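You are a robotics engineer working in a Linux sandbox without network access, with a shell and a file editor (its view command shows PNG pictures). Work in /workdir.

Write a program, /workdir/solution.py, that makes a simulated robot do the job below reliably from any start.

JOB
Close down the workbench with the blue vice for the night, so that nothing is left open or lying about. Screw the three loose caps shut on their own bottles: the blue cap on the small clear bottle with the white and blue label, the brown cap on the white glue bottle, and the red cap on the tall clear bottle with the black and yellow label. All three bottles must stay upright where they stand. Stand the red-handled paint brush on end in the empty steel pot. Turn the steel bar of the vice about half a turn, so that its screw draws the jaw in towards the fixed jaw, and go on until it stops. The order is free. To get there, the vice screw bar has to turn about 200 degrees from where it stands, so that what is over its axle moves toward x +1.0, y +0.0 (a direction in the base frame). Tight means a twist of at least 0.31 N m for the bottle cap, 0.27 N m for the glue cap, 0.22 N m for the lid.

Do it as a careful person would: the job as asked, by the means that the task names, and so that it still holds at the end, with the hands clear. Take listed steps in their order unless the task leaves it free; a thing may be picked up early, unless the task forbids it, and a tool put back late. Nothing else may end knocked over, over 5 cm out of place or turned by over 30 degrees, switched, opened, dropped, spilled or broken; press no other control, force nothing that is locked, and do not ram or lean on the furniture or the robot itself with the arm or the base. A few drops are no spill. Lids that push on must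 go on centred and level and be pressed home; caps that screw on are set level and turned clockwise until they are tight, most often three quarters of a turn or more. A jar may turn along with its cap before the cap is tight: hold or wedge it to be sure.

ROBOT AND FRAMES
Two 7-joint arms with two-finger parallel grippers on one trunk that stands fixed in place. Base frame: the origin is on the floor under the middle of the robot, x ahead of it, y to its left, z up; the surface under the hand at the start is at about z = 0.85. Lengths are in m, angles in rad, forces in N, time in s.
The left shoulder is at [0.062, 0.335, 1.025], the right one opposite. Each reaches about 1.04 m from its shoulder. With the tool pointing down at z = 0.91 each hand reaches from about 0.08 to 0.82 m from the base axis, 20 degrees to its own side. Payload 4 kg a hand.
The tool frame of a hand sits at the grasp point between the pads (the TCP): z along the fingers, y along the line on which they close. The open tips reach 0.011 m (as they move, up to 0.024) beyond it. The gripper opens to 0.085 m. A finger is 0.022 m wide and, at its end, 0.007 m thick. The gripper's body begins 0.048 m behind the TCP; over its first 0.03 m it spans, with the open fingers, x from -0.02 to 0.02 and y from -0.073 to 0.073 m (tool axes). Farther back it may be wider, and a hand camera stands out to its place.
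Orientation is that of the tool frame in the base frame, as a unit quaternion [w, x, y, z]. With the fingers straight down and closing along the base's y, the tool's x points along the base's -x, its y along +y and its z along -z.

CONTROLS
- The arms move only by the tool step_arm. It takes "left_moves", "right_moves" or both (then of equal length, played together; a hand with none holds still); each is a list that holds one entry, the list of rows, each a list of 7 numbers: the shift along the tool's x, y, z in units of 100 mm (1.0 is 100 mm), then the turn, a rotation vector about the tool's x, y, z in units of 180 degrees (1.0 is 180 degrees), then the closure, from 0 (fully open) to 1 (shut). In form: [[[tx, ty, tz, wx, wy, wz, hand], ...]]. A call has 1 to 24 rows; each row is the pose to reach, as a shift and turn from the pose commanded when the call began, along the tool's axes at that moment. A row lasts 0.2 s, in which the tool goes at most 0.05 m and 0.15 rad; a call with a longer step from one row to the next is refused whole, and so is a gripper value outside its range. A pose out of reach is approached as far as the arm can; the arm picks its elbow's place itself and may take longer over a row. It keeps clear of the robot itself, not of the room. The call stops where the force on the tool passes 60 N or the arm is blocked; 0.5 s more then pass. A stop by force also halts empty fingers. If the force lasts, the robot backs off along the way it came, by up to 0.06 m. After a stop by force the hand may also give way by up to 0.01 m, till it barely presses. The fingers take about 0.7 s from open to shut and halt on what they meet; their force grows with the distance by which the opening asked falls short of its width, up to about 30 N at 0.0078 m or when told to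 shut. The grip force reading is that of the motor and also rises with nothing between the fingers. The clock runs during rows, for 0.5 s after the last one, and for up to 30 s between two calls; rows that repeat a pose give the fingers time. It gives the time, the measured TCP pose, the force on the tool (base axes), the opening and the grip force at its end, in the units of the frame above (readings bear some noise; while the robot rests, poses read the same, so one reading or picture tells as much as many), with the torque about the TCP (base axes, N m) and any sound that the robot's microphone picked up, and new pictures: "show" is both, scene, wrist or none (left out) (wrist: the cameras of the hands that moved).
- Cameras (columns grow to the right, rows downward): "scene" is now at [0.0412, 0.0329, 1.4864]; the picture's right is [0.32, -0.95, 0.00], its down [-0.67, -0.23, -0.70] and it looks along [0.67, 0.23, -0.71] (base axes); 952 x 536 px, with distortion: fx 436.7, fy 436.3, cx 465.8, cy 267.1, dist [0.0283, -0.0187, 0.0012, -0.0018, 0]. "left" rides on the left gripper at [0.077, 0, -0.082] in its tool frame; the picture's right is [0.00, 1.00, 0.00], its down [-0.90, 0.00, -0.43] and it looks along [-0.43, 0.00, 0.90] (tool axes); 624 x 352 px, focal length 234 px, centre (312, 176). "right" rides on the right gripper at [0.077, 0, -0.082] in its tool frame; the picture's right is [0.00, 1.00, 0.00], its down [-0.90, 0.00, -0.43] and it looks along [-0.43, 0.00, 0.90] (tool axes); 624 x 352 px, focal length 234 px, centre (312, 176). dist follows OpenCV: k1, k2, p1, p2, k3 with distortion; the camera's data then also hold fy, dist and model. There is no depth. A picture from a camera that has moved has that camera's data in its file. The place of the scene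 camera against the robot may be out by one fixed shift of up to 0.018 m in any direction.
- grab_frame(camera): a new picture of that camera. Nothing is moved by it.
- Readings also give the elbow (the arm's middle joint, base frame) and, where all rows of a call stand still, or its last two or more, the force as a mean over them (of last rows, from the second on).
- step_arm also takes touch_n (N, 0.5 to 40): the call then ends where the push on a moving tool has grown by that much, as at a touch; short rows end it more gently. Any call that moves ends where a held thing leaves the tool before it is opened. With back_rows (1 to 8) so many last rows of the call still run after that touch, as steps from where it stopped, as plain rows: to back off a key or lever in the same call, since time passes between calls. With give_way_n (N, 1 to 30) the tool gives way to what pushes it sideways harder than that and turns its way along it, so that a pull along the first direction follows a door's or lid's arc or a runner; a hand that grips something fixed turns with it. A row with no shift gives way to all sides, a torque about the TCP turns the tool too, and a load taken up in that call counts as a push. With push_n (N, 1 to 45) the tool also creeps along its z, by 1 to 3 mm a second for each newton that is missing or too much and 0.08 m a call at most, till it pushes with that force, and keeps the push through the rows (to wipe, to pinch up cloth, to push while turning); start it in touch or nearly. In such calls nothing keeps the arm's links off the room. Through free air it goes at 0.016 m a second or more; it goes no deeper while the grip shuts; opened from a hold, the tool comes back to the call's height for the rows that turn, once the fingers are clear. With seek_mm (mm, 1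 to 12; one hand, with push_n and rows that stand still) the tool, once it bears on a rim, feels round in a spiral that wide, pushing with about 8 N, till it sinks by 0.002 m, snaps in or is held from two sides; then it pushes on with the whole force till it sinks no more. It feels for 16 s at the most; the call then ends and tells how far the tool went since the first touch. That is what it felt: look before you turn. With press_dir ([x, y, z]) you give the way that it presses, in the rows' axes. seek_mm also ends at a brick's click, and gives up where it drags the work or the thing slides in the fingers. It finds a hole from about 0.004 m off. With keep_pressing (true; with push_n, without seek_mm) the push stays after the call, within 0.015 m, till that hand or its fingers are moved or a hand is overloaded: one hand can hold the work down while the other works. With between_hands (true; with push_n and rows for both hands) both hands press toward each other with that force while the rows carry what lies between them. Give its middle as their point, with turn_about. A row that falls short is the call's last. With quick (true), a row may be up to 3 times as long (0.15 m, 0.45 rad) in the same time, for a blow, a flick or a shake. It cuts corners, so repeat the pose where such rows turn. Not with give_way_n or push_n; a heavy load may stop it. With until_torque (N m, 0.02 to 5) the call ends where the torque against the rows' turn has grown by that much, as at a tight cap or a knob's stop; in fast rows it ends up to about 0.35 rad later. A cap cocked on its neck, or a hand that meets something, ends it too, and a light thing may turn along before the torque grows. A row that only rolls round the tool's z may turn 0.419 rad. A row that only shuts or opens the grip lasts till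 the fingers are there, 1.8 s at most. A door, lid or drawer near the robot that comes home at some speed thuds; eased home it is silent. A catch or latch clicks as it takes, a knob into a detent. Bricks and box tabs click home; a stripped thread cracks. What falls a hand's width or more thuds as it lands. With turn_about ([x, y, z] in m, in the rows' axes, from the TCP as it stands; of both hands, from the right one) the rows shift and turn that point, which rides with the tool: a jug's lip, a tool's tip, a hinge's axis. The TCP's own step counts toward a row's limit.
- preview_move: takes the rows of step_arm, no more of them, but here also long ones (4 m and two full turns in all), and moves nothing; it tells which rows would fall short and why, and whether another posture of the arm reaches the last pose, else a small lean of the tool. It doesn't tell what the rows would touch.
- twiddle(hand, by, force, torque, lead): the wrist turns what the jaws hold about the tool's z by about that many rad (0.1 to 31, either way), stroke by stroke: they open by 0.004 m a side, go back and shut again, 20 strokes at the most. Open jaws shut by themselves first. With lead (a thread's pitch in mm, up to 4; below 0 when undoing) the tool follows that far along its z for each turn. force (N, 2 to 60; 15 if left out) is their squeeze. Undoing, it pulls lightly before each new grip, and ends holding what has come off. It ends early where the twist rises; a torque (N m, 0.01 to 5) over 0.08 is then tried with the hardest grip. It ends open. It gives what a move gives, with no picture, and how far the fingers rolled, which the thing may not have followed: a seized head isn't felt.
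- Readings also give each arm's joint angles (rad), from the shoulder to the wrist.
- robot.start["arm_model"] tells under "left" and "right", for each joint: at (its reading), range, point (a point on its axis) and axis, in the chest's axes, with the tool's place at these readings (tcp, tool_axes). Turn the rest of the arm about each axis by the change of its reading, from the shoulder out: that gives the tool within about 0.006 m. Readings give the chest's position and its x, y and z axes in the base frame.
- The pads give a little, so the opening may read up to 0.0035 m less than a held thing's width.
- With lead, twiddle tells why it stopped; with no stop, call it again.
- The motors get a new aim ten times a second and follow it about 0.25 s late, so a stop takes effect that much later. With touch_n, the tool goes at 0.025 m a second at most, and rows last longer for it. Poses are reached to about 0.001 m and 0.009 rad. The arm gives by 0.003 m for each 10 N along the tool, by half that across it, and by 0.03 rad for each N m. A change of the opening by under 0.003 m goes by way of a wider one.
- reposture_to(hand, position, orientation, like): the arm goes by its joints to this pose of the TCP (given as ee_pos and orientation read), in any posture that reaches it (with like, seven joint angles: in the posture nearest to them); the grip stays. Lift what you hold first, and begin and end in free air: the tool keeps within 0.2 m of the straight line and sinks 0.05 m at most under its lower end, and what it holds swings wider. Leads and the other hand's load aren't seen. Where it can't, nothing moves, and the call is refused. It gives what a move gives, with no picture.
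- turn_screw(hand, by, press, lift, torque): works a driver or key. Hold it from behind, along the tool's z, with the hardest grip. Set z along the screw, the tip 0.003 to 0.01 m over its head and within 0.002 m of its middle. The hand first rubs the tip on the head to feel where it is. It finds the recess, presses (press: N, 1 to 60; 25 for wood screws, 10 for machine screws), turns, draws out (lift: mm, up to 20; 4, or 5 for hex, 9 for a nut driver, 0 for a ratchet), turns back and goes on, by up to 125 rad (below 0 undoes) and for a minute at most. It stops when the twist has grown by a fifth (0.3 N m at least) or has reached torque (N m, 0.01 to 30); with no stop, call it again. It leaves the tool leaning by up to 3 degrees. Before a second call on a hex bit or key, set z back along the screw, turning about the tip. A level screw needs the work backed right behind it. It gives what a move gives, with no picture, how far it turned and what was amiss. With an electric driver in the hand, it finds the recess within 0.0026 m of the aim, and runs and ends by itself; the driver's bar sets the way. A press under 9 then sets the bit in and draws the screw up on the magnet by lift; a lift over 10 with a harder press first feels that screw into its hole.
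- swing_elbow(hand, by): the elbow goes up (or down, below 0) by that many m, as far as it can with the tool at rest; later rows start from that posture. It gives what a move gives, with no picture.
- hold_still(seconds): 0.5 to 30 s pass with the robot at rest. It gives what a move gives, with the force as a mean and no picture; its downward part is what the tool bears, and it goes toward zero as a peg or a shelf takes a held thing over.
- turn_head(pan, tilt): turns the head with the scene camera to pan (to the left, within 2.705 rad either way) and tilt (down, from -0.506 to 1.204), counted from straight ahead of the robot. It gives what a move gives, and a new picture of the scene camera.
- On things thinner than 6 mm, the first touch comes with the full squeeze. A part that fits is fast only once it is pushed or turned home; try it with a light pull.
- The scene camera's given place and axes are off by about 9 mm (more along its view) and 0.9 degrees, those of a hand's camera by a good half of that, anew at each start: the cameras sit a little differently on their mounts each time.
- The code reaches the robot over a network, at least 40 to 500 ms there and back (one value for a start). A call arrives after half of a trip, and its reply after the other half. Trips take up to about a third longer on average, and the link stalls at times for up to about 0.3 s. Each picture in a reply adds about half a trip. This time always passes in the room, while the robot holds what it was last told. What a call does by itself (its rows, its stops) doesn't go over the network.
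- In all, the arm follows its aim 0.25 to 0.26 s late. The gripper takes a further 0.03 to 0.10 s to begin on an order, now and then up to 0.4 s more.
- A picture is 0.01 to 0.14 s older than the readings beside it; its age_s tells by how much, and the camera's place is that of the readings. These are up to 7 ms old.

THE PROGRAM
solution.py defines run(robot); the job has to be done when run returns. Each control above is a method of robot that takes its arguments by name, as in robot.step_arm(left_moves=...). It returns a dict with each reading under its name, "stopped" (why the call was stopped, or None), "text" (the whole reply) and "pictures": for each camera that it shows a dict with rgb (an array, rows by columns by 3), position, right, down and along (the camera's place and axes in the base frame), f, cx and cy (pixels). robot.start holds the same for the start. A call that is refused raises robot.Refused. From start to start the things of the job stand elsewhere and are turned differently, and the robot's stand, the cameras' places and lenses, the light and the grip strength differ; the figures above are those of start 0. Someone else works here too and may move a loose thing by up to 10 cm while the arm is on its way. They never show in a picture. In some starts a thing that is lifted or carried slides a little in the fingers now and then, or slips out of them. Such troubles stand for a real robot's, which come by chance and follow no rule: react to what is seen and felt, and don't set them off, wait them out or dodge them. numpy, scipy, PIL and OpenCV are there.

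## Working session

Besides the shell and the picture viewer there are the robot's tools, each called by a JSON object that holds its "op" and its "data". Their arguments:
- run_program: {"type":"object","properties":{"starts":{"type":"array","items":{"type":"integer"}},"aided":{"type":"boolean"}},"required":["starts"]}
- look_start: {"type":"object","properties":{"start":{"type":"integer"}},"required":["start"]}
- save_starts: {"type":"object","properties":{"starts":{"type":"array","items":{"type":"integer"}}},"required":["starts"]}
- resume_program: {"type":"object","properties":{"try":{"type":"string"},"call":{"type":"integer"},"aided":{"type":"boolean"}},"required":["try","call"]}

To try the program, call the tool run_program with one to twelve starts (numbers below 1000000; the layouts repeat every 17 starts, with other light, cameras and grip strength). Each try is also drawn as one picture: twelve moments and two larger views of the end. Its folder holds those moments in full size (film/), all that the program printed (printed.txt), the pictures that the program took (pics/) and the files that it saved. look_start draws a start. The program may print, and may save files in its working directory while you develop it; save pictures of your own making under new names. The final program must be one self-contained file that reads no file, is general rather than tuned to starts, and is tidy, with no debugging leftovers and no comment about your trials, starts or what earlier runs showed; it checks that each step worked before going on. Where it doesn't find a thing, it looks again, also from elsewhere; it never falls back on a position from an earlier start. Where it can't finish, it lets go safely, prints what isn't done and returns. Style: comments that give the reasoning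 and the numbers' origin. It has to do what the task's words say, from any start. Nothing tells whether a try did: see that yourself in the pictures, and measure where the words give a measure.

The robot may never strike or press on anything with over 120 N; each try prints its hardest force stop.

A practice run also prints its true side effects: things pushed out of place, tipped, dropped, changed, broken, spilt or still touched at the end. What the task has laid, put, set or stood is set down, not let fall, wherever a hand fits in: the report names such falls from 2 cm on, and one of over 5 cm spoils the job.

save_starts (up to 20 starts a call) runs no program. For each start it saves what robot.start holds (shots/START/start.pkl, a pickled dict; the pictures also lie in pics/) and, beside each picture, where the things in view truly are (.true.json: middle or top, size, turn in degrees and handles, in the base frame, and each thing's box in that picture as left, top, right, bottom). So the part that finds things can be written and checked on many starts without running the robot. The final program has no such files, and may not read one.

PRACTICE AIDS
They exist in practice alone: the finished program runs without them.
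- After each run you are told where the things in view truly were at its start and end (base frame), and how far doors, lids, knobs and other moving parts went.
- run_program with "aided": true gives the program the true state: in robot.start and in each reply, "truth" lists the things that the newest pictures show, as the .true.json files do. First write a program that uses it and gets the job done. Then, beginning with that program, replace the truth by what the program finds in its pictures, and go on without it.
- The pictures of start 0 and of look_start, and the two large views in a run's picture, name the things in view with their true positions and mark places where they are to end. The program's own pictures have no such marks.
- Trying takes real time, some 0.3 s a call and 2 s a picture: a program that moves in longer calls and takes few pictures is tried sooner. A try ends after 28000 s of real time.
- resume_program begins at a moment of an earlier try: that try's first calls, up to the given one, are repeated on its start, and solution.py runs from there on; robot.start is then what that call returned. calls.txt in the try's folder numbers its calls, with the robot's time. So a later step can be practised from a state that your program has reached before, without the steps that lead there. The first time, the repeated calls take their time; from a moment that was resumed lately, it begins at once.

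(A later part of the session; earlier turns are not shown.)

```bash
cd /workdir; ls; ls dev; wc -l dev/{kin,room,plan,arm,cam,find,eyes,jobs,dbg}.py
```

```text
dev
pics
runs
shots
solution.py
start0
arm.py
base.py
build.py
cam.py
data.py
dbg.py
e1.py
e2.py
e3.py
e4.py
e5.py
e6.py
e7.py
e8.py
ed.py
eyes.py
fake.py
find.py
g4.py
jobs.py
kin.py
layouts.py
ld.py
ls.py
m0.jpg
m1.jpg
m2.jpg
mont.py
old
p4
plan.py
pv.py
room.py
sv.py
t1.py
t2.py
t_a.py
t_b.py
t_b2.py
t_br.py
t_c3.py
t_c4.py
t_c5.py
t_c6.py
t_c7.py
t_cal.py
t_cal2.py
t_cap.py
t_col.py
t_col2.py
t_d.py
t_dbg.py
t_f1.py
t_f2.py
t_h.py
t_h2.py
t_i.py
t_i2.py
t_i3.py
t_kin.py
t_l.py
t_lay.py
t_n.py
t_o.py
t_o2.py
t_o3.py
t_p.py
t_p2.py
t_p3.py
t_p4.py
t_plan.py
t_r.py
t_s.py
t_s2.py
t_s3.py
t_s4.py
t_tb.py
t_tour.py
t_v.py
t_v2.py
t_v3.py
t_v4.py
t_w.py
v.jpg
   120 dev/kin.py
   211 dev/room.py
   537 dev/plan.py
   170 dev/arm.py
   202 dev/cam.py
   240 dev/find.py
   284 dev/eyes.py
   427 dev/jobs.py
    96 dev/dbg.py
  2287 total
```

{"op": "run_program", "data": {"starts": [100,101,105,106,107,108], "aided": true}}

```text
start 100: the program ran to its end; ended at 477 s after 302 calls; force stops 0; side effects: none; picture: runs/021_start100/film.png
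truly, at the start (base frame, m): alcohol bottle middle [0.612, 0.343, 0.924], turned -137.0 degrees; round glue bottle middle [0.313, 0.18, 0.914], turned -42.0 degrees; sugar soap bottle middle [0.646, 0.472, 0.971], turned 5.0 degrees; paint brush middle [0.523, 0.016, 0.856], turned 123.0 degrees; brush pot middle [0.916, 0.2, 0.89], turned -145.0 degrees; foam model stand middle [1.564, -1.463, 0.943], turned -90.0 degrees; vice screw bar middle [0.38, -0.149, 0.896], turned to 200.0 degrees (shut 0.0, open 200.0); vice jaw middle [0.38, -0.074, 0.92], slid to 0.0033 (shut 0.0, open 0.08); wood stain tin middle [0.45, 0.425, 0.909], turned -10.0 degrees; glue cap middle [0.464, 0.12, 0.858], turned -90.0 degrees; bottle cap middle [0.554, 0.12, 0.858], turned -90.0 degrees
truly, at the end (base frame, m): alcohol bottle middle [0.612, 0.343, 0.924], turned -138.0 degrees; round glue bottle middle [0.312, 0.181, 0.914], turned -42.0 degrees; sugar soap bottle middle [0.646, 0.47, 0.971], turned 4.0 degrees; paint brush middle [0.931, 0.208, 0.924], turned -152.0 degrees; brush pot middle [0.916, 0.2, 0.89], turned -145.0 degrees; vice screw bar middle [0.38, -0.145, 0.896], turned to -0.0 degrees (shut 0.0, open 200.0); glue cap middle [0.312, 0.181, 0.974], turned -12.0 degrees; lid middle [0.646, 0.47, 1.086], turned 18.0 degrees
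truly, parts that move: vice screw bar turns from 0 (shut) to 200 (open) degrees: 200 at the start, -0 to 200 on the way, -0 at the end; vice jaw slides from 0 (shut) to 80 (open) mm: 3.3 at the start, -0 to 3.3 on the way, -0 at the end; left side bench drawer slides from 0 (shut) to 385 (open) mm: 0 at the start, 0 to 0 on the way, 0 at the end
Done: closing the glue bottle.
Done: closing the small bottle.
Done: closing the tall bottle.
Done: standing the brush in the pot.
Done: closing the vice.
All five jobs are done.

start 101: the program ran to its end; ended at 596 s after 335 calls; force stops 0; side effects: none; picture: runs/021_start101/film.png
truly, at the start (base frame, m): alcohol bottle middle [0.662, 0.201, 0.924], turned -177.0 degrees; round glue bottle middle [0.501, 0.097, 0.914], turned 174.0 degrees; sugar soap bottle middle [0.862, 0.092, 0.971], turned -77.0 degrees; paint brush middle [0.81, -0.065, 0.856], turned 100.0 degrees; brush pot middle [0.719, 0.004, 0.89], turned -176.0 degrees; foam model stand middle [1.564, -1.513, 0.943], turned -90.0 degrees; vice screw bar middle [0.38, -0.199, 0.896], turned to 200.0 degrees (shut 0.0, open 200.0); vice jaw middle [0.38, -0.124, 0.92], slid to 0.0033 (shut 0.0, open 0.08); wood stain tin middle [0.45, 0.375, 0.909], turned -10.0 degrees; glue cap middle [0.604, 0.07, 0.858], turned -90.0 degrees
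truly, at the end (base frame, m): alcohol bottle middle [0.662, 0.201, 0.924], turned -178.0 degrees; round glue bottle middle [0.502, 0.098, 0.914], turned 175.0 degrees; sugar soap bottle middle [0.861, 0.092, 0.971], turned -76.0 degrees; paint brush middle [0.708, 0.017, 0.924], turned -48.0 degrees; brush pot middle [0.719, 0.004, 0.89], turned -176.0 degrees; foam model stand middle [1.564, -1.513, 0.943], turned -90.0 degrees; vice screw bar middle [0.38, -0.195, 0.896], turned to -0.0 degrees (shut 0.0, open 200.0)
truly, parts that move: vice screw bar turns from 0 (shut) to 200 (open) degrees: 200 at the start, -0 to 200 on the way, -0 at the end; vice jaw slides from 0 (shut) to 80 (open) mm: 3.3 at the start, -0 to 3.3 on the way, -0 at the end; left side bench drawer slides from 0 (shut) to 385 (open) mm: 0 at the start, 0 to 0 on the way, 0 at the end
Done: closing the glue bottle.
Done: closing the small bottle.
Done: closing the tall bottle.
Done: standing the brush in the pot.
Done: closing the vice.
All five jobs are done.

start 105: the program ran to its end; ended at 509 s after 281 calls; force stops 0; side effects: none; picture: runs/021_start105/film.png
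truly, at the start (base frame, m): alcohol bottle middle [0.643, 0.362, 0.924], turned -124.0 degrees; round glue bottle middle [0.368, 0.234, 0.914], turned 0.0 degrees; sugar soap bottle middle [0.95, 0.198, 0.971], turned -72.0 degrees; paint brush middle [0.539, 0.022, 0.856], turned -144.0 degrees; brush pot middle [0.818, 0.044, 0.89], turned -119.0 degrees; vice screw bar middle [0.38, -0.149, 0.896], turned to 200.0 degrees (shut 0.0, open 200.0); vice jaw middle [0.38, -0.074, 0.92], slid to 0.0033 (shut 0.0, open 0.08); wood stain tin middle [0.45, 0.425, 0.909], turned -10.0 degrees
truly, at the end (base frame, m): alcohol bottle middle [0.645, 0.362, 0.924], turned -125.0 degrees; round glue bottle middle [0.369, 0.234, 0.914], turned 1.0 degrees; sugar soap bottle middle [0.952, 0.198, 0.971], turned -70.0 degrees; paint brush middle [0.799, -0.014, 0.931], turned 34.0 degrees; brush pot middle [0.8, -0.014, 0.89], turned -122.0 degrees; foam model stand middle [1.564, -1.463, 0.943], turned -90.0 degrees; vice screw bar middle [0.38, -0.145, 0.896], turned to -0.0 degrees (shut 0.0, open 200.0); glue cap middle [0.369, 0.234, 0.974], turned 4.0 degrees
truly, parts that move: vice screw bar turns from 0 (shut) to 200 (open) degrees: 200 at the start, -0 to 200 on the way, -0 at the end; vice jaw slides from 0 (shut) to 80 (open) mm: 3.3 at the start, -0 to 3.3 on the way, -0 at the end; left side bench drawer slides from 0 (shut) to 385 (open) mm: 0 at the start, 0 to 0 on the way, 0 at the end
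Done: closing the glue bottle.
Done: closing the small bottle.
Done: closing the tall bottle.
Done: standing the brush in the pot.
Done: closing the vice.
All five jobs are done.

start 106: the program ran to its end; ended at 574 s after 352 calls; force stops 0; side effects: none; picture: runs/021_start106/film.png
truly, at the start (base frame, m): alcohol bottle middle [0.649, 0.464, 0.924], turned -175.0 degrees; round glue bottle middle [0.326, 0.169, 0.914], turned 150.0 degrees; sugar soap bottle middle [0.802, 0.342, 0.971], turned -70.0 degrees; paint brush middle [0.861, 0.14, 0.856], turned -172.0 degrees; brush pot middle [0.706, 0.213, 0.89], turned 92.0 degrees; foam model stand middle [1.565, -1.462, 0.943], turned -90.0 degrees; vice screw bar middle [0.38, -0.148, 0.896], turned to 200.0 degrees (shut 0.0, open 200.0); vice jaw middle [0.38, -0.074, 0.92], slid to 0.0033 (shut 0.0, open 0.08); wood stain tin middle [0.45, 0.425, 0.909], turned -10.0 degrees; glue cap middle [0.565, 0.12, 0.858], turned -90.0 degrees; bottle cap middle [0.655, 0.12, 0.858], turned -90.0 degrees
truly, at the end (base frame, m): alcohol bottle middle [0.649, 0.464, 0.924], turned -175.0 degrees; round glue bottle middle [0.326, 0.17, 0.914], turned 150.0 degrees; sugar soap bottle middle [0.801, 0.344, 0.971], turned -68.0 degrees; paint brush middle [0.706, 0.213, 0.931], turned 86.0 degrees; brush pot middle [0.706, 0.213, 0.89], turned 92.0 degrees; foam model stand middle [1.565, -1.462, 0.943], turned -90.0 degrees; vice screw bar middle [0.38, -0.145, 0.896], turned to -0.0 degrees (shut 0.0, open 200.0); glue cap middle [0.326, 0.17, 0.974], turned -38.0 degrees
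truly, parts that move: vice screw bar turns from 0 (shut) to 200 (open) degrees: 200 at the start, -0 to 200 on the way, -0 at the end; vice jaw slides from 0 (shut) to 80 (open) mm: 3.3 at the start, -0 to 3.3 on the way, -0 at the end; left side bench drawer slides from 0 (shut) to 385 (open) mm: 0 at the start, 0 to 0 on the way, 0 at the end
Done: closing the glue bottle.
Done: closing the small bottle.
Done: closing the tall bottle.
Done: standing the brush in the pot.
Done: closing the vice.
All five jobs are done.

start 107: the program ran to its end; ended at 692 s after 352 calls; force stops 0; side effects: none; picture: runs/021_start107/film.png
truly, at the start (base frame, m): alcohol bottle middle [0.702, 0.417, 0.924], turned 120.0 degrees; round glue bottle middle [0.555, 0.351, 0.914], turned 122.0 degrees; sugar soap bottle middle [0.853, 0.314, 0.971], turned -146.0 degrees; paint brush middle [0.566, 0.116, 0.856], turned 7.0 degrees; brush pot middle [0.723, 0.014, 0.89], turned -14.0 degrees; vice screw bar middle [0.43, -0.099, 0.896], turned to 200.0 degrees (shut 0.0, open 200.0); vice jaw middle [0.43, -0.024, 0.92], slid to 0.0033 (shut 0.0, open 0.08); wood stain tin middle [0.5, 0.475, 0.909], turned -10.0 degrees; glue cap middle [0.56, 0.263, 0.858], turned -90.0 degrees
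truly, at the end (base frame, m): alcohol bottle middle [0.702, 0.417, 0.924], turned 120.0 degrees; round glue bottle middle [0.555, 0.351, 0.914], turned 121.0 degrees; sugar soap bottle middle [0.854, 0.314, 0.971], turned -146.0 degrees; paint brush middle [0.709, 0.025, 0.924], turned -39.0 degrees; brush pot middle [0.723, 0.014, 0.89], turned -14.0 degrees; vice screw bar middle [0.43, -0.095, 0.896], turned to -0.0 degrees (shut 0.0, open 200.0)
truly, parts that move: vice screw bar turns from 0 (shut) to 200 (open) degrees: 200 at the start, -0 to 200 on the way, -0 at the end; vice jaw slides from 0 (shut) to 80 (open) mm: 3.3 at the start, -0 to 3.3 on the way, -0 at the end; left side bench drawer slides from 0 (shut) to 385 (open) mm: 0 at the start, 0 to 0 on the way, 0 at the end
Done: closing the glue bottle.
Done: closing the small bottle.
Done: closing the tall bottle.
While standing the brush in the pot: the brush met the pot's rim.
While standing the brush in the pot: the right arm was stopped on its way: stopped (right hand): the held thing left the tool; the commanded pose is now the measured one.
Done: standing the brush in the pot.
Done: closing the vice.
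All five jobs are done.

start 108: the program ran to its end; ended at 486 s after 303 calls; force stops 0; side effects: none; picture: runs/021_start108/film.png
truly, at the start (base frame, m): alcohol bottle middle [0.573, 0.318, 0.924], turned -82.0 degrees; round glue bottle middle [0.417, 0.236, 0.914], turned 70.0 degrees; sugar soap bottle middle [0.714, 0.33, 0.971], turned -174.0 degrees; paint brush middle [0.554, 0.031, 0.856], turned -161.0 degrees; brush pot middle [0.891, 0.26, 0.89], turned 39.0 degrees; vice screw bar middle [0.38, -0.099, 0.896], turned to 200.0 degrees (shut 0.0, open 200.0); vice jaw middle [0.38, -0.024, 0.92], slid to 0.0033 (shut 0.0, open 0.08); wood stain tin middle [0.45, 0.475, 0.909], turned -10.0 degrees; glue cap middle [0.422, 0.17, 0.858], turned -90.0 degrees; bottle cap middle [0.512, 0.17, 0.858], turned -90.0 degrees; lid middle [0.602, 0.17, 0.861], turned -90.0 degrees
truly, at the end (base frame, m): alcohol bottle middle [0.573, 0.318, 0.924], turned -82.0 degrees; round glue bottle middle [0.417, 0.235, 0.914], turned 69.0 degrees; sugar soap bottle middle [0.714, 0.33, 0.971], turned -174.0 degrees; paint brush middle [0.892, 0.258, 0.931], turned 41.0 degrees; brush pot middle [0.891, 0.26, 0.89], turned 39.0 degrees; foam model stand middle [1.564, -1.413, 0.943], turned -90.0 degrees; vice screw bar middle [0.38, -0.095, 0.896], turned to -0.0 degrees (shut 0.0, open 200.0); glue cap middle [0.417, 0.235, 0.974], turned 116.0 degrees; bottle cap middle [0.573, 0.318, 0.994], turned 35.0 degrees; lid middle [0.714, 0.33, 1.086], turned 81.0 degrees
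truly, parts that move: vice screw bar turns from 0 (shut) to 200 (open) degrees: 200 at the start, -0 to 200 on the way, -0 at the end; vice jaw slides from 0 (shut) to 80 (open) mm: 3.3 at the start, -0 to 3.3 on the way, -0 at the end; left side bench drawer slides from 0 (shut) to 385 (open) mm: 0 at the start, 0 to 0 on the way, 0 at the end
Done: closing the glue bottle.
Done: closing the small bottle.
Done: closing the tall bottle.
Done: standing the brush in the pot.
Done: closing the vice.
All five jobs are done.
```

```bash
cd /workdir; grep -n -i "brush\|rim\|stopped" runs/021_start107/log.txt | cut -c1-220 | head -60; cat dev/jobs.py
```

```text
15:      hunt brush 11v s=0.48 True err [-1.8  1.7 -7.9]
37:    stop: 145.4 stopped in row 9 (left hand): the force on the tool changed by as much as was asked; the commanded pose now li [array([ 0.9, -0.1,  0.9]), array([ 0.1, -0.3, -0.6])]
60:    stop: 267.5 stopped in row 5 (left hand): the force on the tool changed by as much as was asked; the commanded pose now li [array([0.3, 0.5, 1.2]), array([0.7, 0. , 0.4])]
61:    stop: 273.0 stopped in row 4 (left hand): it sank and bears again, or is held from two sides; the commanded pose is now th [array([0. , 0. , 0.6]), array([-1.2, -1. ,  0.2])]
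86:    stop: 412.2 stopped in row 5 (left hand): the force on the tool changed by as much as was asked; the commanded pose now li [array([-1.1, -0.1,  1.4]), array([ 0.6,  0.6, -0.4])]
94:      confirm brush 1v s=0.48 True err [-1.3  1.  -9.2]
95:  pinpoint ['brush'] t=527.8 real=1 v52 right [0.5369 0.115  0.9782] w 0.0402 True
96:      confirm brush 1v s=0.48 True err [-1.8  0.7 -9.2]
97:  pinpoint ['brush'] t=532.0 real=1 v53 right [0.5362 0.113  0.9104] w 0.0402 True
98:  fetch_brush [] t=538.3 real=19 v53 right [0.5368 0.114  0.9786] w 0.0183 None
100:  held_brush [] t=538.3 real=5 v56 right [0.5368 0.114  0.9786] w 0.0183 (array([-0.105 , -0.    ,  0.0204]), array([-1., -0.,  0.]))
105:  held_brush [] t=547.6 real=4 v62 right [ 0.722  -0.006   1.0732] w 0.0183 (array([-0.096 , -0.0034,  0.0444]), array([-0.9718, -0.032 ,  0.2336]))
106:    stop: 556.6 stopped in row 1 (right hand): the force on the tool changed by as much as was asked; the commanded pose now l [array([-0.1, -0.6,  0.3]), array([-0.4,  0.9,  1.4])]
108:While standing the brush in the pot: the brush met the pot's rim.
109:    stop: 563.0 stopped (right hand): the held thing left the tool; the commanded pose is now the measured one [array([0.9, 1.1, 0.8]), array([ 0. ,  0.9, -1.5])]
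111:  !lay_brush: the right arm was stopped on its way: stopped (right hand): the held thing left the tool; the commanded pose is now the measured one
112:While standing the brush in the pot: the right arm was stopped on its way: stopped (right hand): the held thing left the tool; the commanded pose is now the measured one.
116:      hunt brush 3v s=0.53 True err [-0.6  3.4 -6. ]
117:      confirm brush 1v s=0.38 True err [0.9 1.9 4.7]
118:  pinpoint ['brush'] t=586.5 real=1 v72 left [0.6144 0.2625 0.9778] w 0.0438 True
119:      confirm brush 1v s=0.41 True err [-0.3  1.7 -7.2]
120:  pinpoint ['brush'] t=590.8 real=1 v73 left [0.6152 0.2612 0.9105] w 0.0438 True
121:  fetch_brush [] t=597.0 real=15 v73 left [0.6146 0.2599 0.9788] w 0.0215 None
123:  held_brush [] t=597.0 real=4 v76 left [0.6146 0.2599 0.9788] w 0.0215 (array([-0.129 , -0.    ,  0.0203]), array([-1., -0.,  0.]))
128:  held_brush [] t=608.5 real=5 v82 left [0.7076 0.0278 1.0968] w 0.0215 (array([-0.129 , -0.    ,  0.0203]), array([-1., -0.,  0.]))
129:    stop: 626.3 stopped in row 3 (left hand): the force on the tool changed by as much as was asked; the commanded pose now li [array([-0.3,  0.2,  0.7]), array([-0.5,  1. ,  0. ])]
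133:Done: standing the brush in the pot.
140:    stop: 683.0 stopped in row 19 (right hand): the force on the tool changed by as much as was asked; the commanded pose now  [array([-0.8,  0.7, -0.2]), array([ 0.7, -0.9,  1.2])]
from functools import partial
from eyes import *

# ------------------------------------------------------------------ the work

PITCH = 0.004  # of the caps' threads
FREE_TURN = np.radians(215)  # a cap needs three quarters of a turn, and starts to bite some 30 degrees before
TWIST_MARGIN = 0.17  # over what counts as tight: six times the noise of the torque reading
EMPTY = 0.006  # fingers that are shut further hold nothing
MOVED = 0.008  # a plan's clearances still hold for a thing that is found this near
TRIES = 12


class Moved(Trouble):
    """A thing is somewhere else than planned; what the hands hold is still good."""


class Work:
    """The five jobs. Each begins from whatever an earlier attempt has left, and raises Trouble when it must stop."""

    def __init__(self, robot):
        self.room = Room()
        self.body = Body(robot, self.room)
        self.arms = self.body.arms
        self.eyes = Eyes(self.body)
        self.bar_turned = 0.0

    # Steps that the jobs share

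    def holding(self, name):
        return next((arm for arm in self.arms if arm.holds == name), None)

    def sight(self, arm, name):
        """Looks at a thing from close by: it may have been moved while the arm was on its way."""
        place, lie = self.room.at[name], self.room.lie.get(name, UPRIGHT)
        if not self.eyes.pinpoint(arm, name):
            raise Moved(f"the {name} is no longer where it was")
        change = self.room.at[name] - place
        turned = np.abs(wrap(change[2:])).sum() + np.linalg.norm((self.room.lie.get(name, lie) - lie)[:, 2])
        if np.linalg.norm(change[:2]) > MOVED or turned > 0.15:
            raise Moved(f"the {name} is not quite as it was seen before")

    def take(self, arm, name, *widths):
        """Shuts the fingers on a thing of about that width, or between those. The pads give by up to 3.5 mm."""
        opening = arm.opening
        arm.grip(0.0)
        if not widths[0] - 0.0055 < arm.width < widths[-1] + 0.004:
            arm.grip(opening)
            raise Trouble(f"the fingers did not shut properly on the {name}")
        arm.holds, arm.release = name, opening

    def check_grip(self, arm):
        if arm.width < EMPTY:
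            raise Trouble(f"the {arm.holds} has slipped out of the fingers")

    def carry_to(self, arm, goal):
        self.check_grip(arm)
        arm.travel(goal)
        self.check_grip(arm)

    def lower(self, arm, p, rot, force=4):
        """Goes straight down to 3 mm over p, then on until it bears; tells how high over p that was."""
        if not arm.go((p + 0.012 * Z, rot), (p + 0.003 * Z, rot), touch_n=force):
            arm.trim(p + 0.003 * Z, rot)
            arm.go((p - 0.006 * Z, rot), step=0.002, touch_n=force)
        self.check_grip(arm)
        return arm.p[2] - p[2]

    def stand_clear(self):
        """Lets go of what stands by itself and backs out, the upper hand first. A loose load is kept."""
        for arm in sorted(self.arms, key=lambda arm: -arm.p[2]):
            if arm.holds and (not len(arm.load) or arm.width < EMPTY):
                arm.let_go()
            arm.back_out()
        for arm in sorted(self.arms, key=lambda arm: -arm.p[2]):
            if not arm.holds:
                arm.park()

    def empty_hands(self):
        self.stand_clear()
        for arm in self.arms:
            if arm.holds == "brush":
                self.lay_brush(arm)
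            elif arm.holds:
                self.lay_cap(arm)

    # Caps

    def fetch_cap(self, arm, name, pick):
        cap = CAPS[name]
        arm.grip(2 * cap.radius + CAP_PLAY)
        arm.travel(pick.end)
        for share in (0.35, 0.0):
            self.sight(arm, name)
            rim, axes = self.room.cap_frame(name, pick.plain)
            pick.rot = axes @ attitude(pick.yaw, pick.lean, pick.roll)
            pick.p = cap_pose(cap, rim, pick.rot, pick.lean, axes[:, 2])
            arm.retreat = [backed(pick.p, pick.rot)]
            arm.approach(backed(pick.p, pick.rot, share), within=0.0005 + 0.004 * share)
        widths = (cap.height, np.hypot(cap.height, 2 * cap.radius)) if pick.plain else (2 * cap.radius,)
        self.take(arm, name, *widths)
        arm.source = Plan(place=self.room.at.pop(name), lie=self.room.lie[name], pose=pick)
        middle = (rim + cap.height / 2 * axes[:, 2] - arm.p) @ arm.rot
        arm.load = [(*middle, cap.radius + 0.003)]
        arm.retreat.insert(0, (pick.p + 0.008 * Z, pick.rot))
        arm.back_out()
        self.check_grip(arm)

    def lay_cap(self, arm, onward=None):
        """Sets the held cap down on a free spot, or else where it came from."""
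        name = arm.holds
        lay = plan_lay(arm, self.room, name, arm.source.pose, onward) or arm.source
        self.carry_to(arm, lay.pose.end)
        arm.retreat = [backed(lay.pose.p, lay.pose.rot)]
        if self.lower(arm, lay.pose.p, lay.pose.rot) > 0.014:  # no cap can have slid that far and still be held
            raise Trouble(f"the {name} met something above the bench")
        arm.let_go()
        self.eyes.enter(name, lay.place, lay.lie)
        self.stand_clear()

    def ready_cap(self, name):
        """Plans the two grips on a bottle and, unless its cap sits on it already, gets that in hand.

        A cap that is tipped over, or lies too near something for the lean that its bottle calls for, is
        first picked up in some other way and laid down again. Which end is up shows only once it stands.
        """
        cap, loose, onward = BOTTLES[name].cap, name not in self.room.turned, None
        for _ in range(5):
            turner = self.holding(cap)
            if turner:
                upright = turner.source.lie[2, 2] > 0.5
                plan = upright and plan_bottle(self.arms, self.room, name, turner=turner, grip=turner.source.pose)
                if plan:
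                    return plan
                self.lay_cap(turner, onward)
            upright = not loose or self.room.lie[cap][2, 2] > 0.5
            if upright:
                plan = plan_bottle(self.arms, self.room, name, fetch=loose)
                if plan:
                    break
                onward = loose and plan_bottle(self.arms, self.room, name)
                if not onward:
                    raise Hopeless(f"no pair of grips reaches the {name} and its cap")
            move = plan_move(self.arms, self.room, cap, onward) or not upright and plan_move(self.arms, self.room, cap, plain=True)
            if not move:
                raise Hopeless(f"the {cap} cannot be reached")
            self.fetch_cap(move.arm, cap, move.pick)
        else:
            raise Trouble(f"the {cap} cannot be taken in a way that suits its bottle")
        if loose:
            turner = plan.turner
            picks = pick_options(turner, self.room, cap, [plan.turn.lean], plan.holder.balls)
            picks = picks[picks.roll == plan.turn.roll]
            if not len(picks):
                raise Trouble(f"the other arm is in the way of the {cap}")
            worth = merit(picks, turner) - 0.08 * travel(picks.end, plan.turn.end)
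            self.fetch_cap(turner, cap, picks[(worth - exposure(turner.chain, self.room, picks.end, plan.turn.end)).argmax()])
        return plan

    def hold_bottle(self, arm, name, hold):
        """The bench's friction takes a third of the twist at most, so the other hand holds the bottle."""
        bottle = BOTTLES[name]
        arm.grip(FULL_OPEN)
        arm.travel(hold.end)
        self.sight(arm, name)
        p = hold_pose(bottle, self.room.at[name], hold.rot, hold.height, hold.inset)
        arm.retreat = [(p - (bottle.radius + 0.05) * hold.rot[:, 2], hold.rot)]
        arm.approach((p - (bottle.radius + 0.012) * hold.rot[:, 2], hold.rot), within=0.001)
        arm.approach((p, hold.rot))
        self.take(arm, name, 2 * bottle.radius)

    def seat_cap(self, arm, name, rot):
        """Lowers the held cap over the neck; gives the place of its rim's middle there."""
        bottle = BOTTLES[name]
        sink, top = CAPS[bottle.cap].sink, np.append(self.room.at[name], BENCH_Z + bottle.top)
        self.check_grip(arm)
        rim = self.eyes.held_cap(arm)
        if rim is None:
            raise Trouble(f"the {bottle.cap} is not properly in the fingers")
        p = top - rot @ rim
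        arm.retreat = [(p + 0.005 * Z, rot), waiting(p + 0.005 * Z, rot)]
        arm.go((p + 0.012 * Z, rot), touch_n=6)
        arm.approach((p + 0.002 * Z, rot), within=0.0003)
        arm.go((p - (sink + 0.005) * Z, rot), step=0.002, touch_n=5)
        touched = arm.p[2]
        if p[2] - touched < sink - 0.003:
            # The neck has about 1 mm of play; a cap that rests on its rim is felt into place.
            arm.rest(4, push_n=8, seek_mm=5, press_dir=(-Z @ arm.rot).tolist())
            arm.shift(0.0005 * max(arm.force[2] - 2, 0) * Z)  # both arms give 0.3 mm a newton: ease off
        if max(p[2], touched) - arm.p[2] < sink - 0.003 or arm.width < 0.02:
            raise Trouble(f"the {bottle.cap} did not go over the neck")
        # The thread holds the cap from now on.
        arm.load, self.room.turned[name] = (), 0.0
        return arm.p + arm.rot @ rim

    def screw_cap(self, plan, name, centre):
        """Clockwise strokes about the upright through centre, until the twist is well over what is asked."""
        arm, bottle, start = plan.turner, BOTTLES[name], plan.turn
        cap = CAPS[bottle.cap]
        seat = centre[2] + PITCH * self.room.turned[name] / (2 * np.pi)
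        done, firm = 0.0, 0.0

        def arc(angle, lead=0.0):
            count = int(abs(angle) / ROW_TURN) + 1
            return [(centre + about(Z, a) @ (arm.p - centre) + lead * a / (2 * np.pi) * Z, about(Z, a) @ arm.rot)
                    for a in angle * np.arange(1, count + 1) / count]

        while self.room.turned[name] < 3 * np.pi:
            rim = np.append(centre[:2], seat - PITCH * self.room.turned[name] / (2 * np.pi))
            p = cap_pose(cap, rim, start.rot, start.lean)
            over = p + (cap.sink + 0.005) * Z
            if not arm.holds:
                arm.retreat = [(over, start.rot), waiting(over, start.rot)]
                arm.trim(p, start.rot, within=0.0008)
                self.take(arm, bottle.cap, 2 * cap.radius)
                done = 0.0
            # Small steps once the cap bites: its twist grows by 0.02 N m a degree, and a stop comes late.
            twist = arm.twist(centre)
            quick = FREE_TURN - self.room.turned[name] if twist < 0.12 else 0.0
            angle = min(max(quick, np.radians(3.5 if twist > bottle.tight else 6)), plan.stroke - done)
            before = arm.rot
            arm.play(arc(-angle, PITCH), **({"until_torque": 0.3} if angle > 0.2 else {}))
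            gained = -rotvec(arm.rot @ before.T)[2]
            done += max(gained, 0.02)
            self.room.turned[name] += gained
            over = arm.p + (cap.sink + 0.005) * Z
            arm.retreat = [(over, arm.rot), backed(over, arm.rot)]
            twist = arm.twist(centre)
            # Weak fingers slide on the cap before the margin is reached, at a twist that stays as it is.
            firm = firm + angle if twist > bottle.tight + 0.06 else 0.0
            if twist > bottle.tight + TWIST_MARGIN or firm > 0.45:
                if self.room.turned[name] < np.pi:
                    raise Trouble(f"the {bottle.cap} jams after {np.degrees(self.room.turned[name]):.0f} degrees")
                return
            if done > plan.stroke - 0.03:
                arm.let_go()
                arm.play(arc(rotvec(start.rot @ arm.rot.T)[2]))
        raise Trouble(f"the {bottle.cap} does not get tight")

    def close_bottle(self, name):
        bottle = BOTTLES[name]
        cap = CAPS[bottle.cap]
        self.eyes.require(name)
        if not self.holding(bottle.cap):
            # After a mishap the cap may be on the neck or off it, whatever was meant.
            if not self.eyes.knows(bottle.cap) and self.eyes.capped(name):
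                self.room.turned.setdefault(name, 0.0)
                self.room.at.pop(bottle.cap, None)
            else:
                self.eyes.require(bottle.cap)
                self.room.turned.pop(name, None)
        plan = self.ready_cap(name)
        turner = plan.turner
        if turner.holds:
            self.carry_to(turner, plan.turn.end)
        else:
            turner.grip(2 * cap.radius + CAP_PLAY)
            turner.travel(plan.turn.end)
        self.sight(turner, name)
        self.hold_bottle(plan.holder, name, plan.hold)
        # The grip may have drawn the bottle aside a little. That shows best from above, if the cap is not in the way.
        self.eyes.confirm(name, self.eyes.look(turner.side), span=0.004)
        if turner.holds:
            centre = self.seat_cap(turner, name, plan.turn.rot)
        else:
            sunk = cap.sink + PITCH * min(self.room.turned[name] / (2 * np.pi), 0.75)
            centre = np.append(self.room.at[name], BENCH_Z + bottle.top - sunk)
            p = cap_pose(cap, centre, plan.turn.rot, plan.turn.lean)
            turner.retreat = [(p + 0.02 * Z, plan.turn.rot), waiting(p + 0.02 * Z, plan.turn.rot)]
            turner.approach(turner.retreat[0], (p, plan.turn.rot))
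        self.screw_cap(plan, name, centre)
        for arm in (turner, plan.holder):
            arm.let_go()
            arm.back_out()
        if not self.eyes.capped(name):
            raise Trouble(f"the {bottle.cap} does not sit right on the {name}")

    # The vice

    def push_bar(self, arm, rot, first):
        """Pushes the bar's end that stands at angle first on its way; tells whether the screw stopped it."""
        begin = min(first + 0.25, BAR_SWEEP[0] + 0.1)
        arm.go(bar_pose(self.room, rot, begin, 0.13 - bar_track(begin)[1]))
        arm.retreat = [(arm.p, arm.rot)]
        arm.approach(bar_pose(self.room, rot, begin), within=0.001)
        # 14 N at 55 mm is 0.8 N m: far more than the screw's friction, and a gentle end at its stop.
        way = [bar_pose(self.room, rot, angle) for angle in np.arange(begin - 0.15, BAR_SWEEP[1] - 0.1, -0.15)]
        arm.retreat = []
        stopped = arm.play(way, touch_n=14)
        arm.shift(0.02 * Z + 0.004 * self.room.frame("vice")[1][:, 0])
        arm.go(bar_pose(self.room, rot, np.pi / 2, 0.07))
        return bool(stopped)

    def close_vice(self):
        self.eyes.require("vice")
        for arm, option in plan_vice(self.arms, self.room)[:5]:
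            if Way(arm.chain, self.room, arm.q, option.q, hand_balls(0.0), arm.other.balls).find() is not None:
                break
        else:
            raise Hopeless("the vice's bar cannot be reached")
        arm.travel(option.q)
        angle = self.eyes.bar_angle(arm)
        arm.grip(0.0)
        for _ in range(4):
            # The two ends look alike: take the one that is in the sweep, well before its end.
            first = (angle - BAR_SWEEP[1] - 0.2) % np.pi + BAR_SWEEP[1] + 0.2
            stopped = self.push_bar(arm, option.rot, first)
            angle = self.eyes.bar_angle(arm)
            gain = (first - angle + 0.15) % np.pi - 0.15
            if not stopped and gain < first - BAR_SWEEP[1] - 2.8:
                gain += np.pi  # a whole sweep is a little more than half a turn
            self.bar_turned += gain
            # The stop is due after about 200 degrees. One that comes sooner must hold against a second push.
            if stopped and self.bar_turned > np.radians(150 if gain < 0.1 else 190):
                return
        raise Trouble(f"the bar has turned {np.degrees(self.bar_turned):.0f} degrees without coming to its stop")

    # The brush

    def fetch_brush(self, arm, pick):
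        arm.grip(brush_opening(pick.grip, pick.skew))
        arm.travel(pick.end)
        for share in (0.4, 0.0):
            self.sight(arm, "brush")
            pick.p, pick.rot = brush_pose(self.room.at["brush"], pick.grip, pick.skew, pick.lean, pick.roll)
            arm.retreat = [backed(pick.p, pick.rot, 1.2)]
            arm.approach(backed(pick.p, pick.rot, share), within=0.0007 + 0.004 * share)
        self.take(arm, "brush", BRUSH_GRIPS[pick.grip, 1])
        arm.source = Plan(place=self.room.at.pop("brush") + (0, 0, pick.skew), pose=pick)
        arm.load = brush_load(*brush_in_hand(pick))
        arm.retreat.insert(0, (pick.p + 0.015 * Z, pick.rot))
        arm.back_out()

    def brush_as_held(self, arm):
        self.check_grip(arm)
        seen = self.eyes.held_brush(arm)
        if seen is None:
            raise Trouble("the brush is not properly in the fingers")
        arm.load = brush_load(*seen)
        return seen

    def lay_brush(self, arm):
        """Lays the held brush on a free spot, or else where it came from."""
        lay = plan_lay_brush(arm, self.room, arm.source.pose) or arm.source
        self.carry_to(arm, lay.pose.end)
        arm.retreat = [backed(lay.pose.p, lay.pose.rot, 1.2)]
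        # A brush that hangs in the fingers touches early; the bench then turns it flat again.
        self.lower(arm, lay.pose.p, lay.pose.rot, force=12)
        arm.let_go()
        self.eyes.enter("brush", lay.place)
        self.stand_clear()

    def stand_brush(self):
        self.eyes.require("pot")
        arm = self.holding("brush")
        if arm is None and not self.eyes.knows("brush") and self.eyes.potted():
            self.room.brush_in_pot = True
            return
        for _ in range(2):
            if arm is None:
                self.eyes.require("brush")
                plan = plan_brush(self.arms, self.room)
                if plan is None:
                    raise Hopeless("the brush cannot be reached")
                arm = plan.arm
                self.fetch_brush(arm, plan.pick)
            stands = pot_options(arm, self.room, *self.brush_as_held(arm), arm.other.balls)
            if len(stands):
                break
            self.lay_brush(arm)
            arm = None
        else:
            raise Trouble("no grip on the brush reaches the pot")
        self.carry_to(arm, stands.end[0])
        self.sight(arm, "pot")
        tip, along = self.brush_as_held(arm)
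        rot = turn(np.cross(stands.rot[0] @ along, -Z)) @ stands.rot[0]
        p = np.append(self.room.at["pot"], BENCH_Z + 0.003) - rot @ tip
        arm.retreat = [(p + (POT_HEIGHT + 0.035) * Z, rot)]
        arm.go(arm.retreat[0])
        arm.approach((p + (POT_HEIGHT + 0.008) * Z, rot), within=0.001)
        if self.lower(arm, p, rot, force=3) > 0.015:
            raise Trouble("the brush met the pot's rim")
        arm.let_go()
        arm.retreat = [(arm.p - 0.04 * rot[:, 2], rot), (arm.p - 0.07 * rot[:, 2] + 0.03 * Z, rot)]
        self.room.brush_in_pot = True
        arm.back_out()
        if not self.eyes.potted():
            self.room.brush_in_pot = False
            raise Trouble("the brush does not stand in the pot")

    def attempt(self, label, job):
        """Tries a job until it is done; tells whether it is."""
        keep = False
        for _ in range(TRIES):
            try:
                self.stand_clear() if keep else self.empty_hands()
                self.eyes.glance()
                job()
                print(f"Done: {label}.")
                return True
            except Trouble as trouble:
                print(f"While {label}: {trouble}.")
                keep = isinstance(trouble, Moved)
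                for arm in [] if keep else self.arms:
                    arm.shunned.append(arm.goal)
                if isinstance(trouble, Hopeless):
                    break
        return False


def run(robot):
    work = Work(robot)
    # The brush comes after the caps: standing in its pot it would be in the arms' way.
    jobs = {f"closing the {name}": partial(work.close_bottle, name) for name in reversed(BOTTLES)}
    jobs.update({"standing the brush in the pot": work.stand_brush, "closing the vice": work.close_vice})
    try:
        work.eyes.survey()
        for _ in range(2):  # what fails gets a second round, when the others are out of its way
            jobs = {label: job for label, job in jobs.items() if not work.attempt(label, job)}
    except Trouble as trouble:
        print(f"Cannot begin: {trouble}.")
    for _ in range(3):
        with suppress(Trouble):
            work.empty_hands()
            break
    print("Not done: " + ", ".join(jobs) + "." if jobs else "All five jobs are done.")
```

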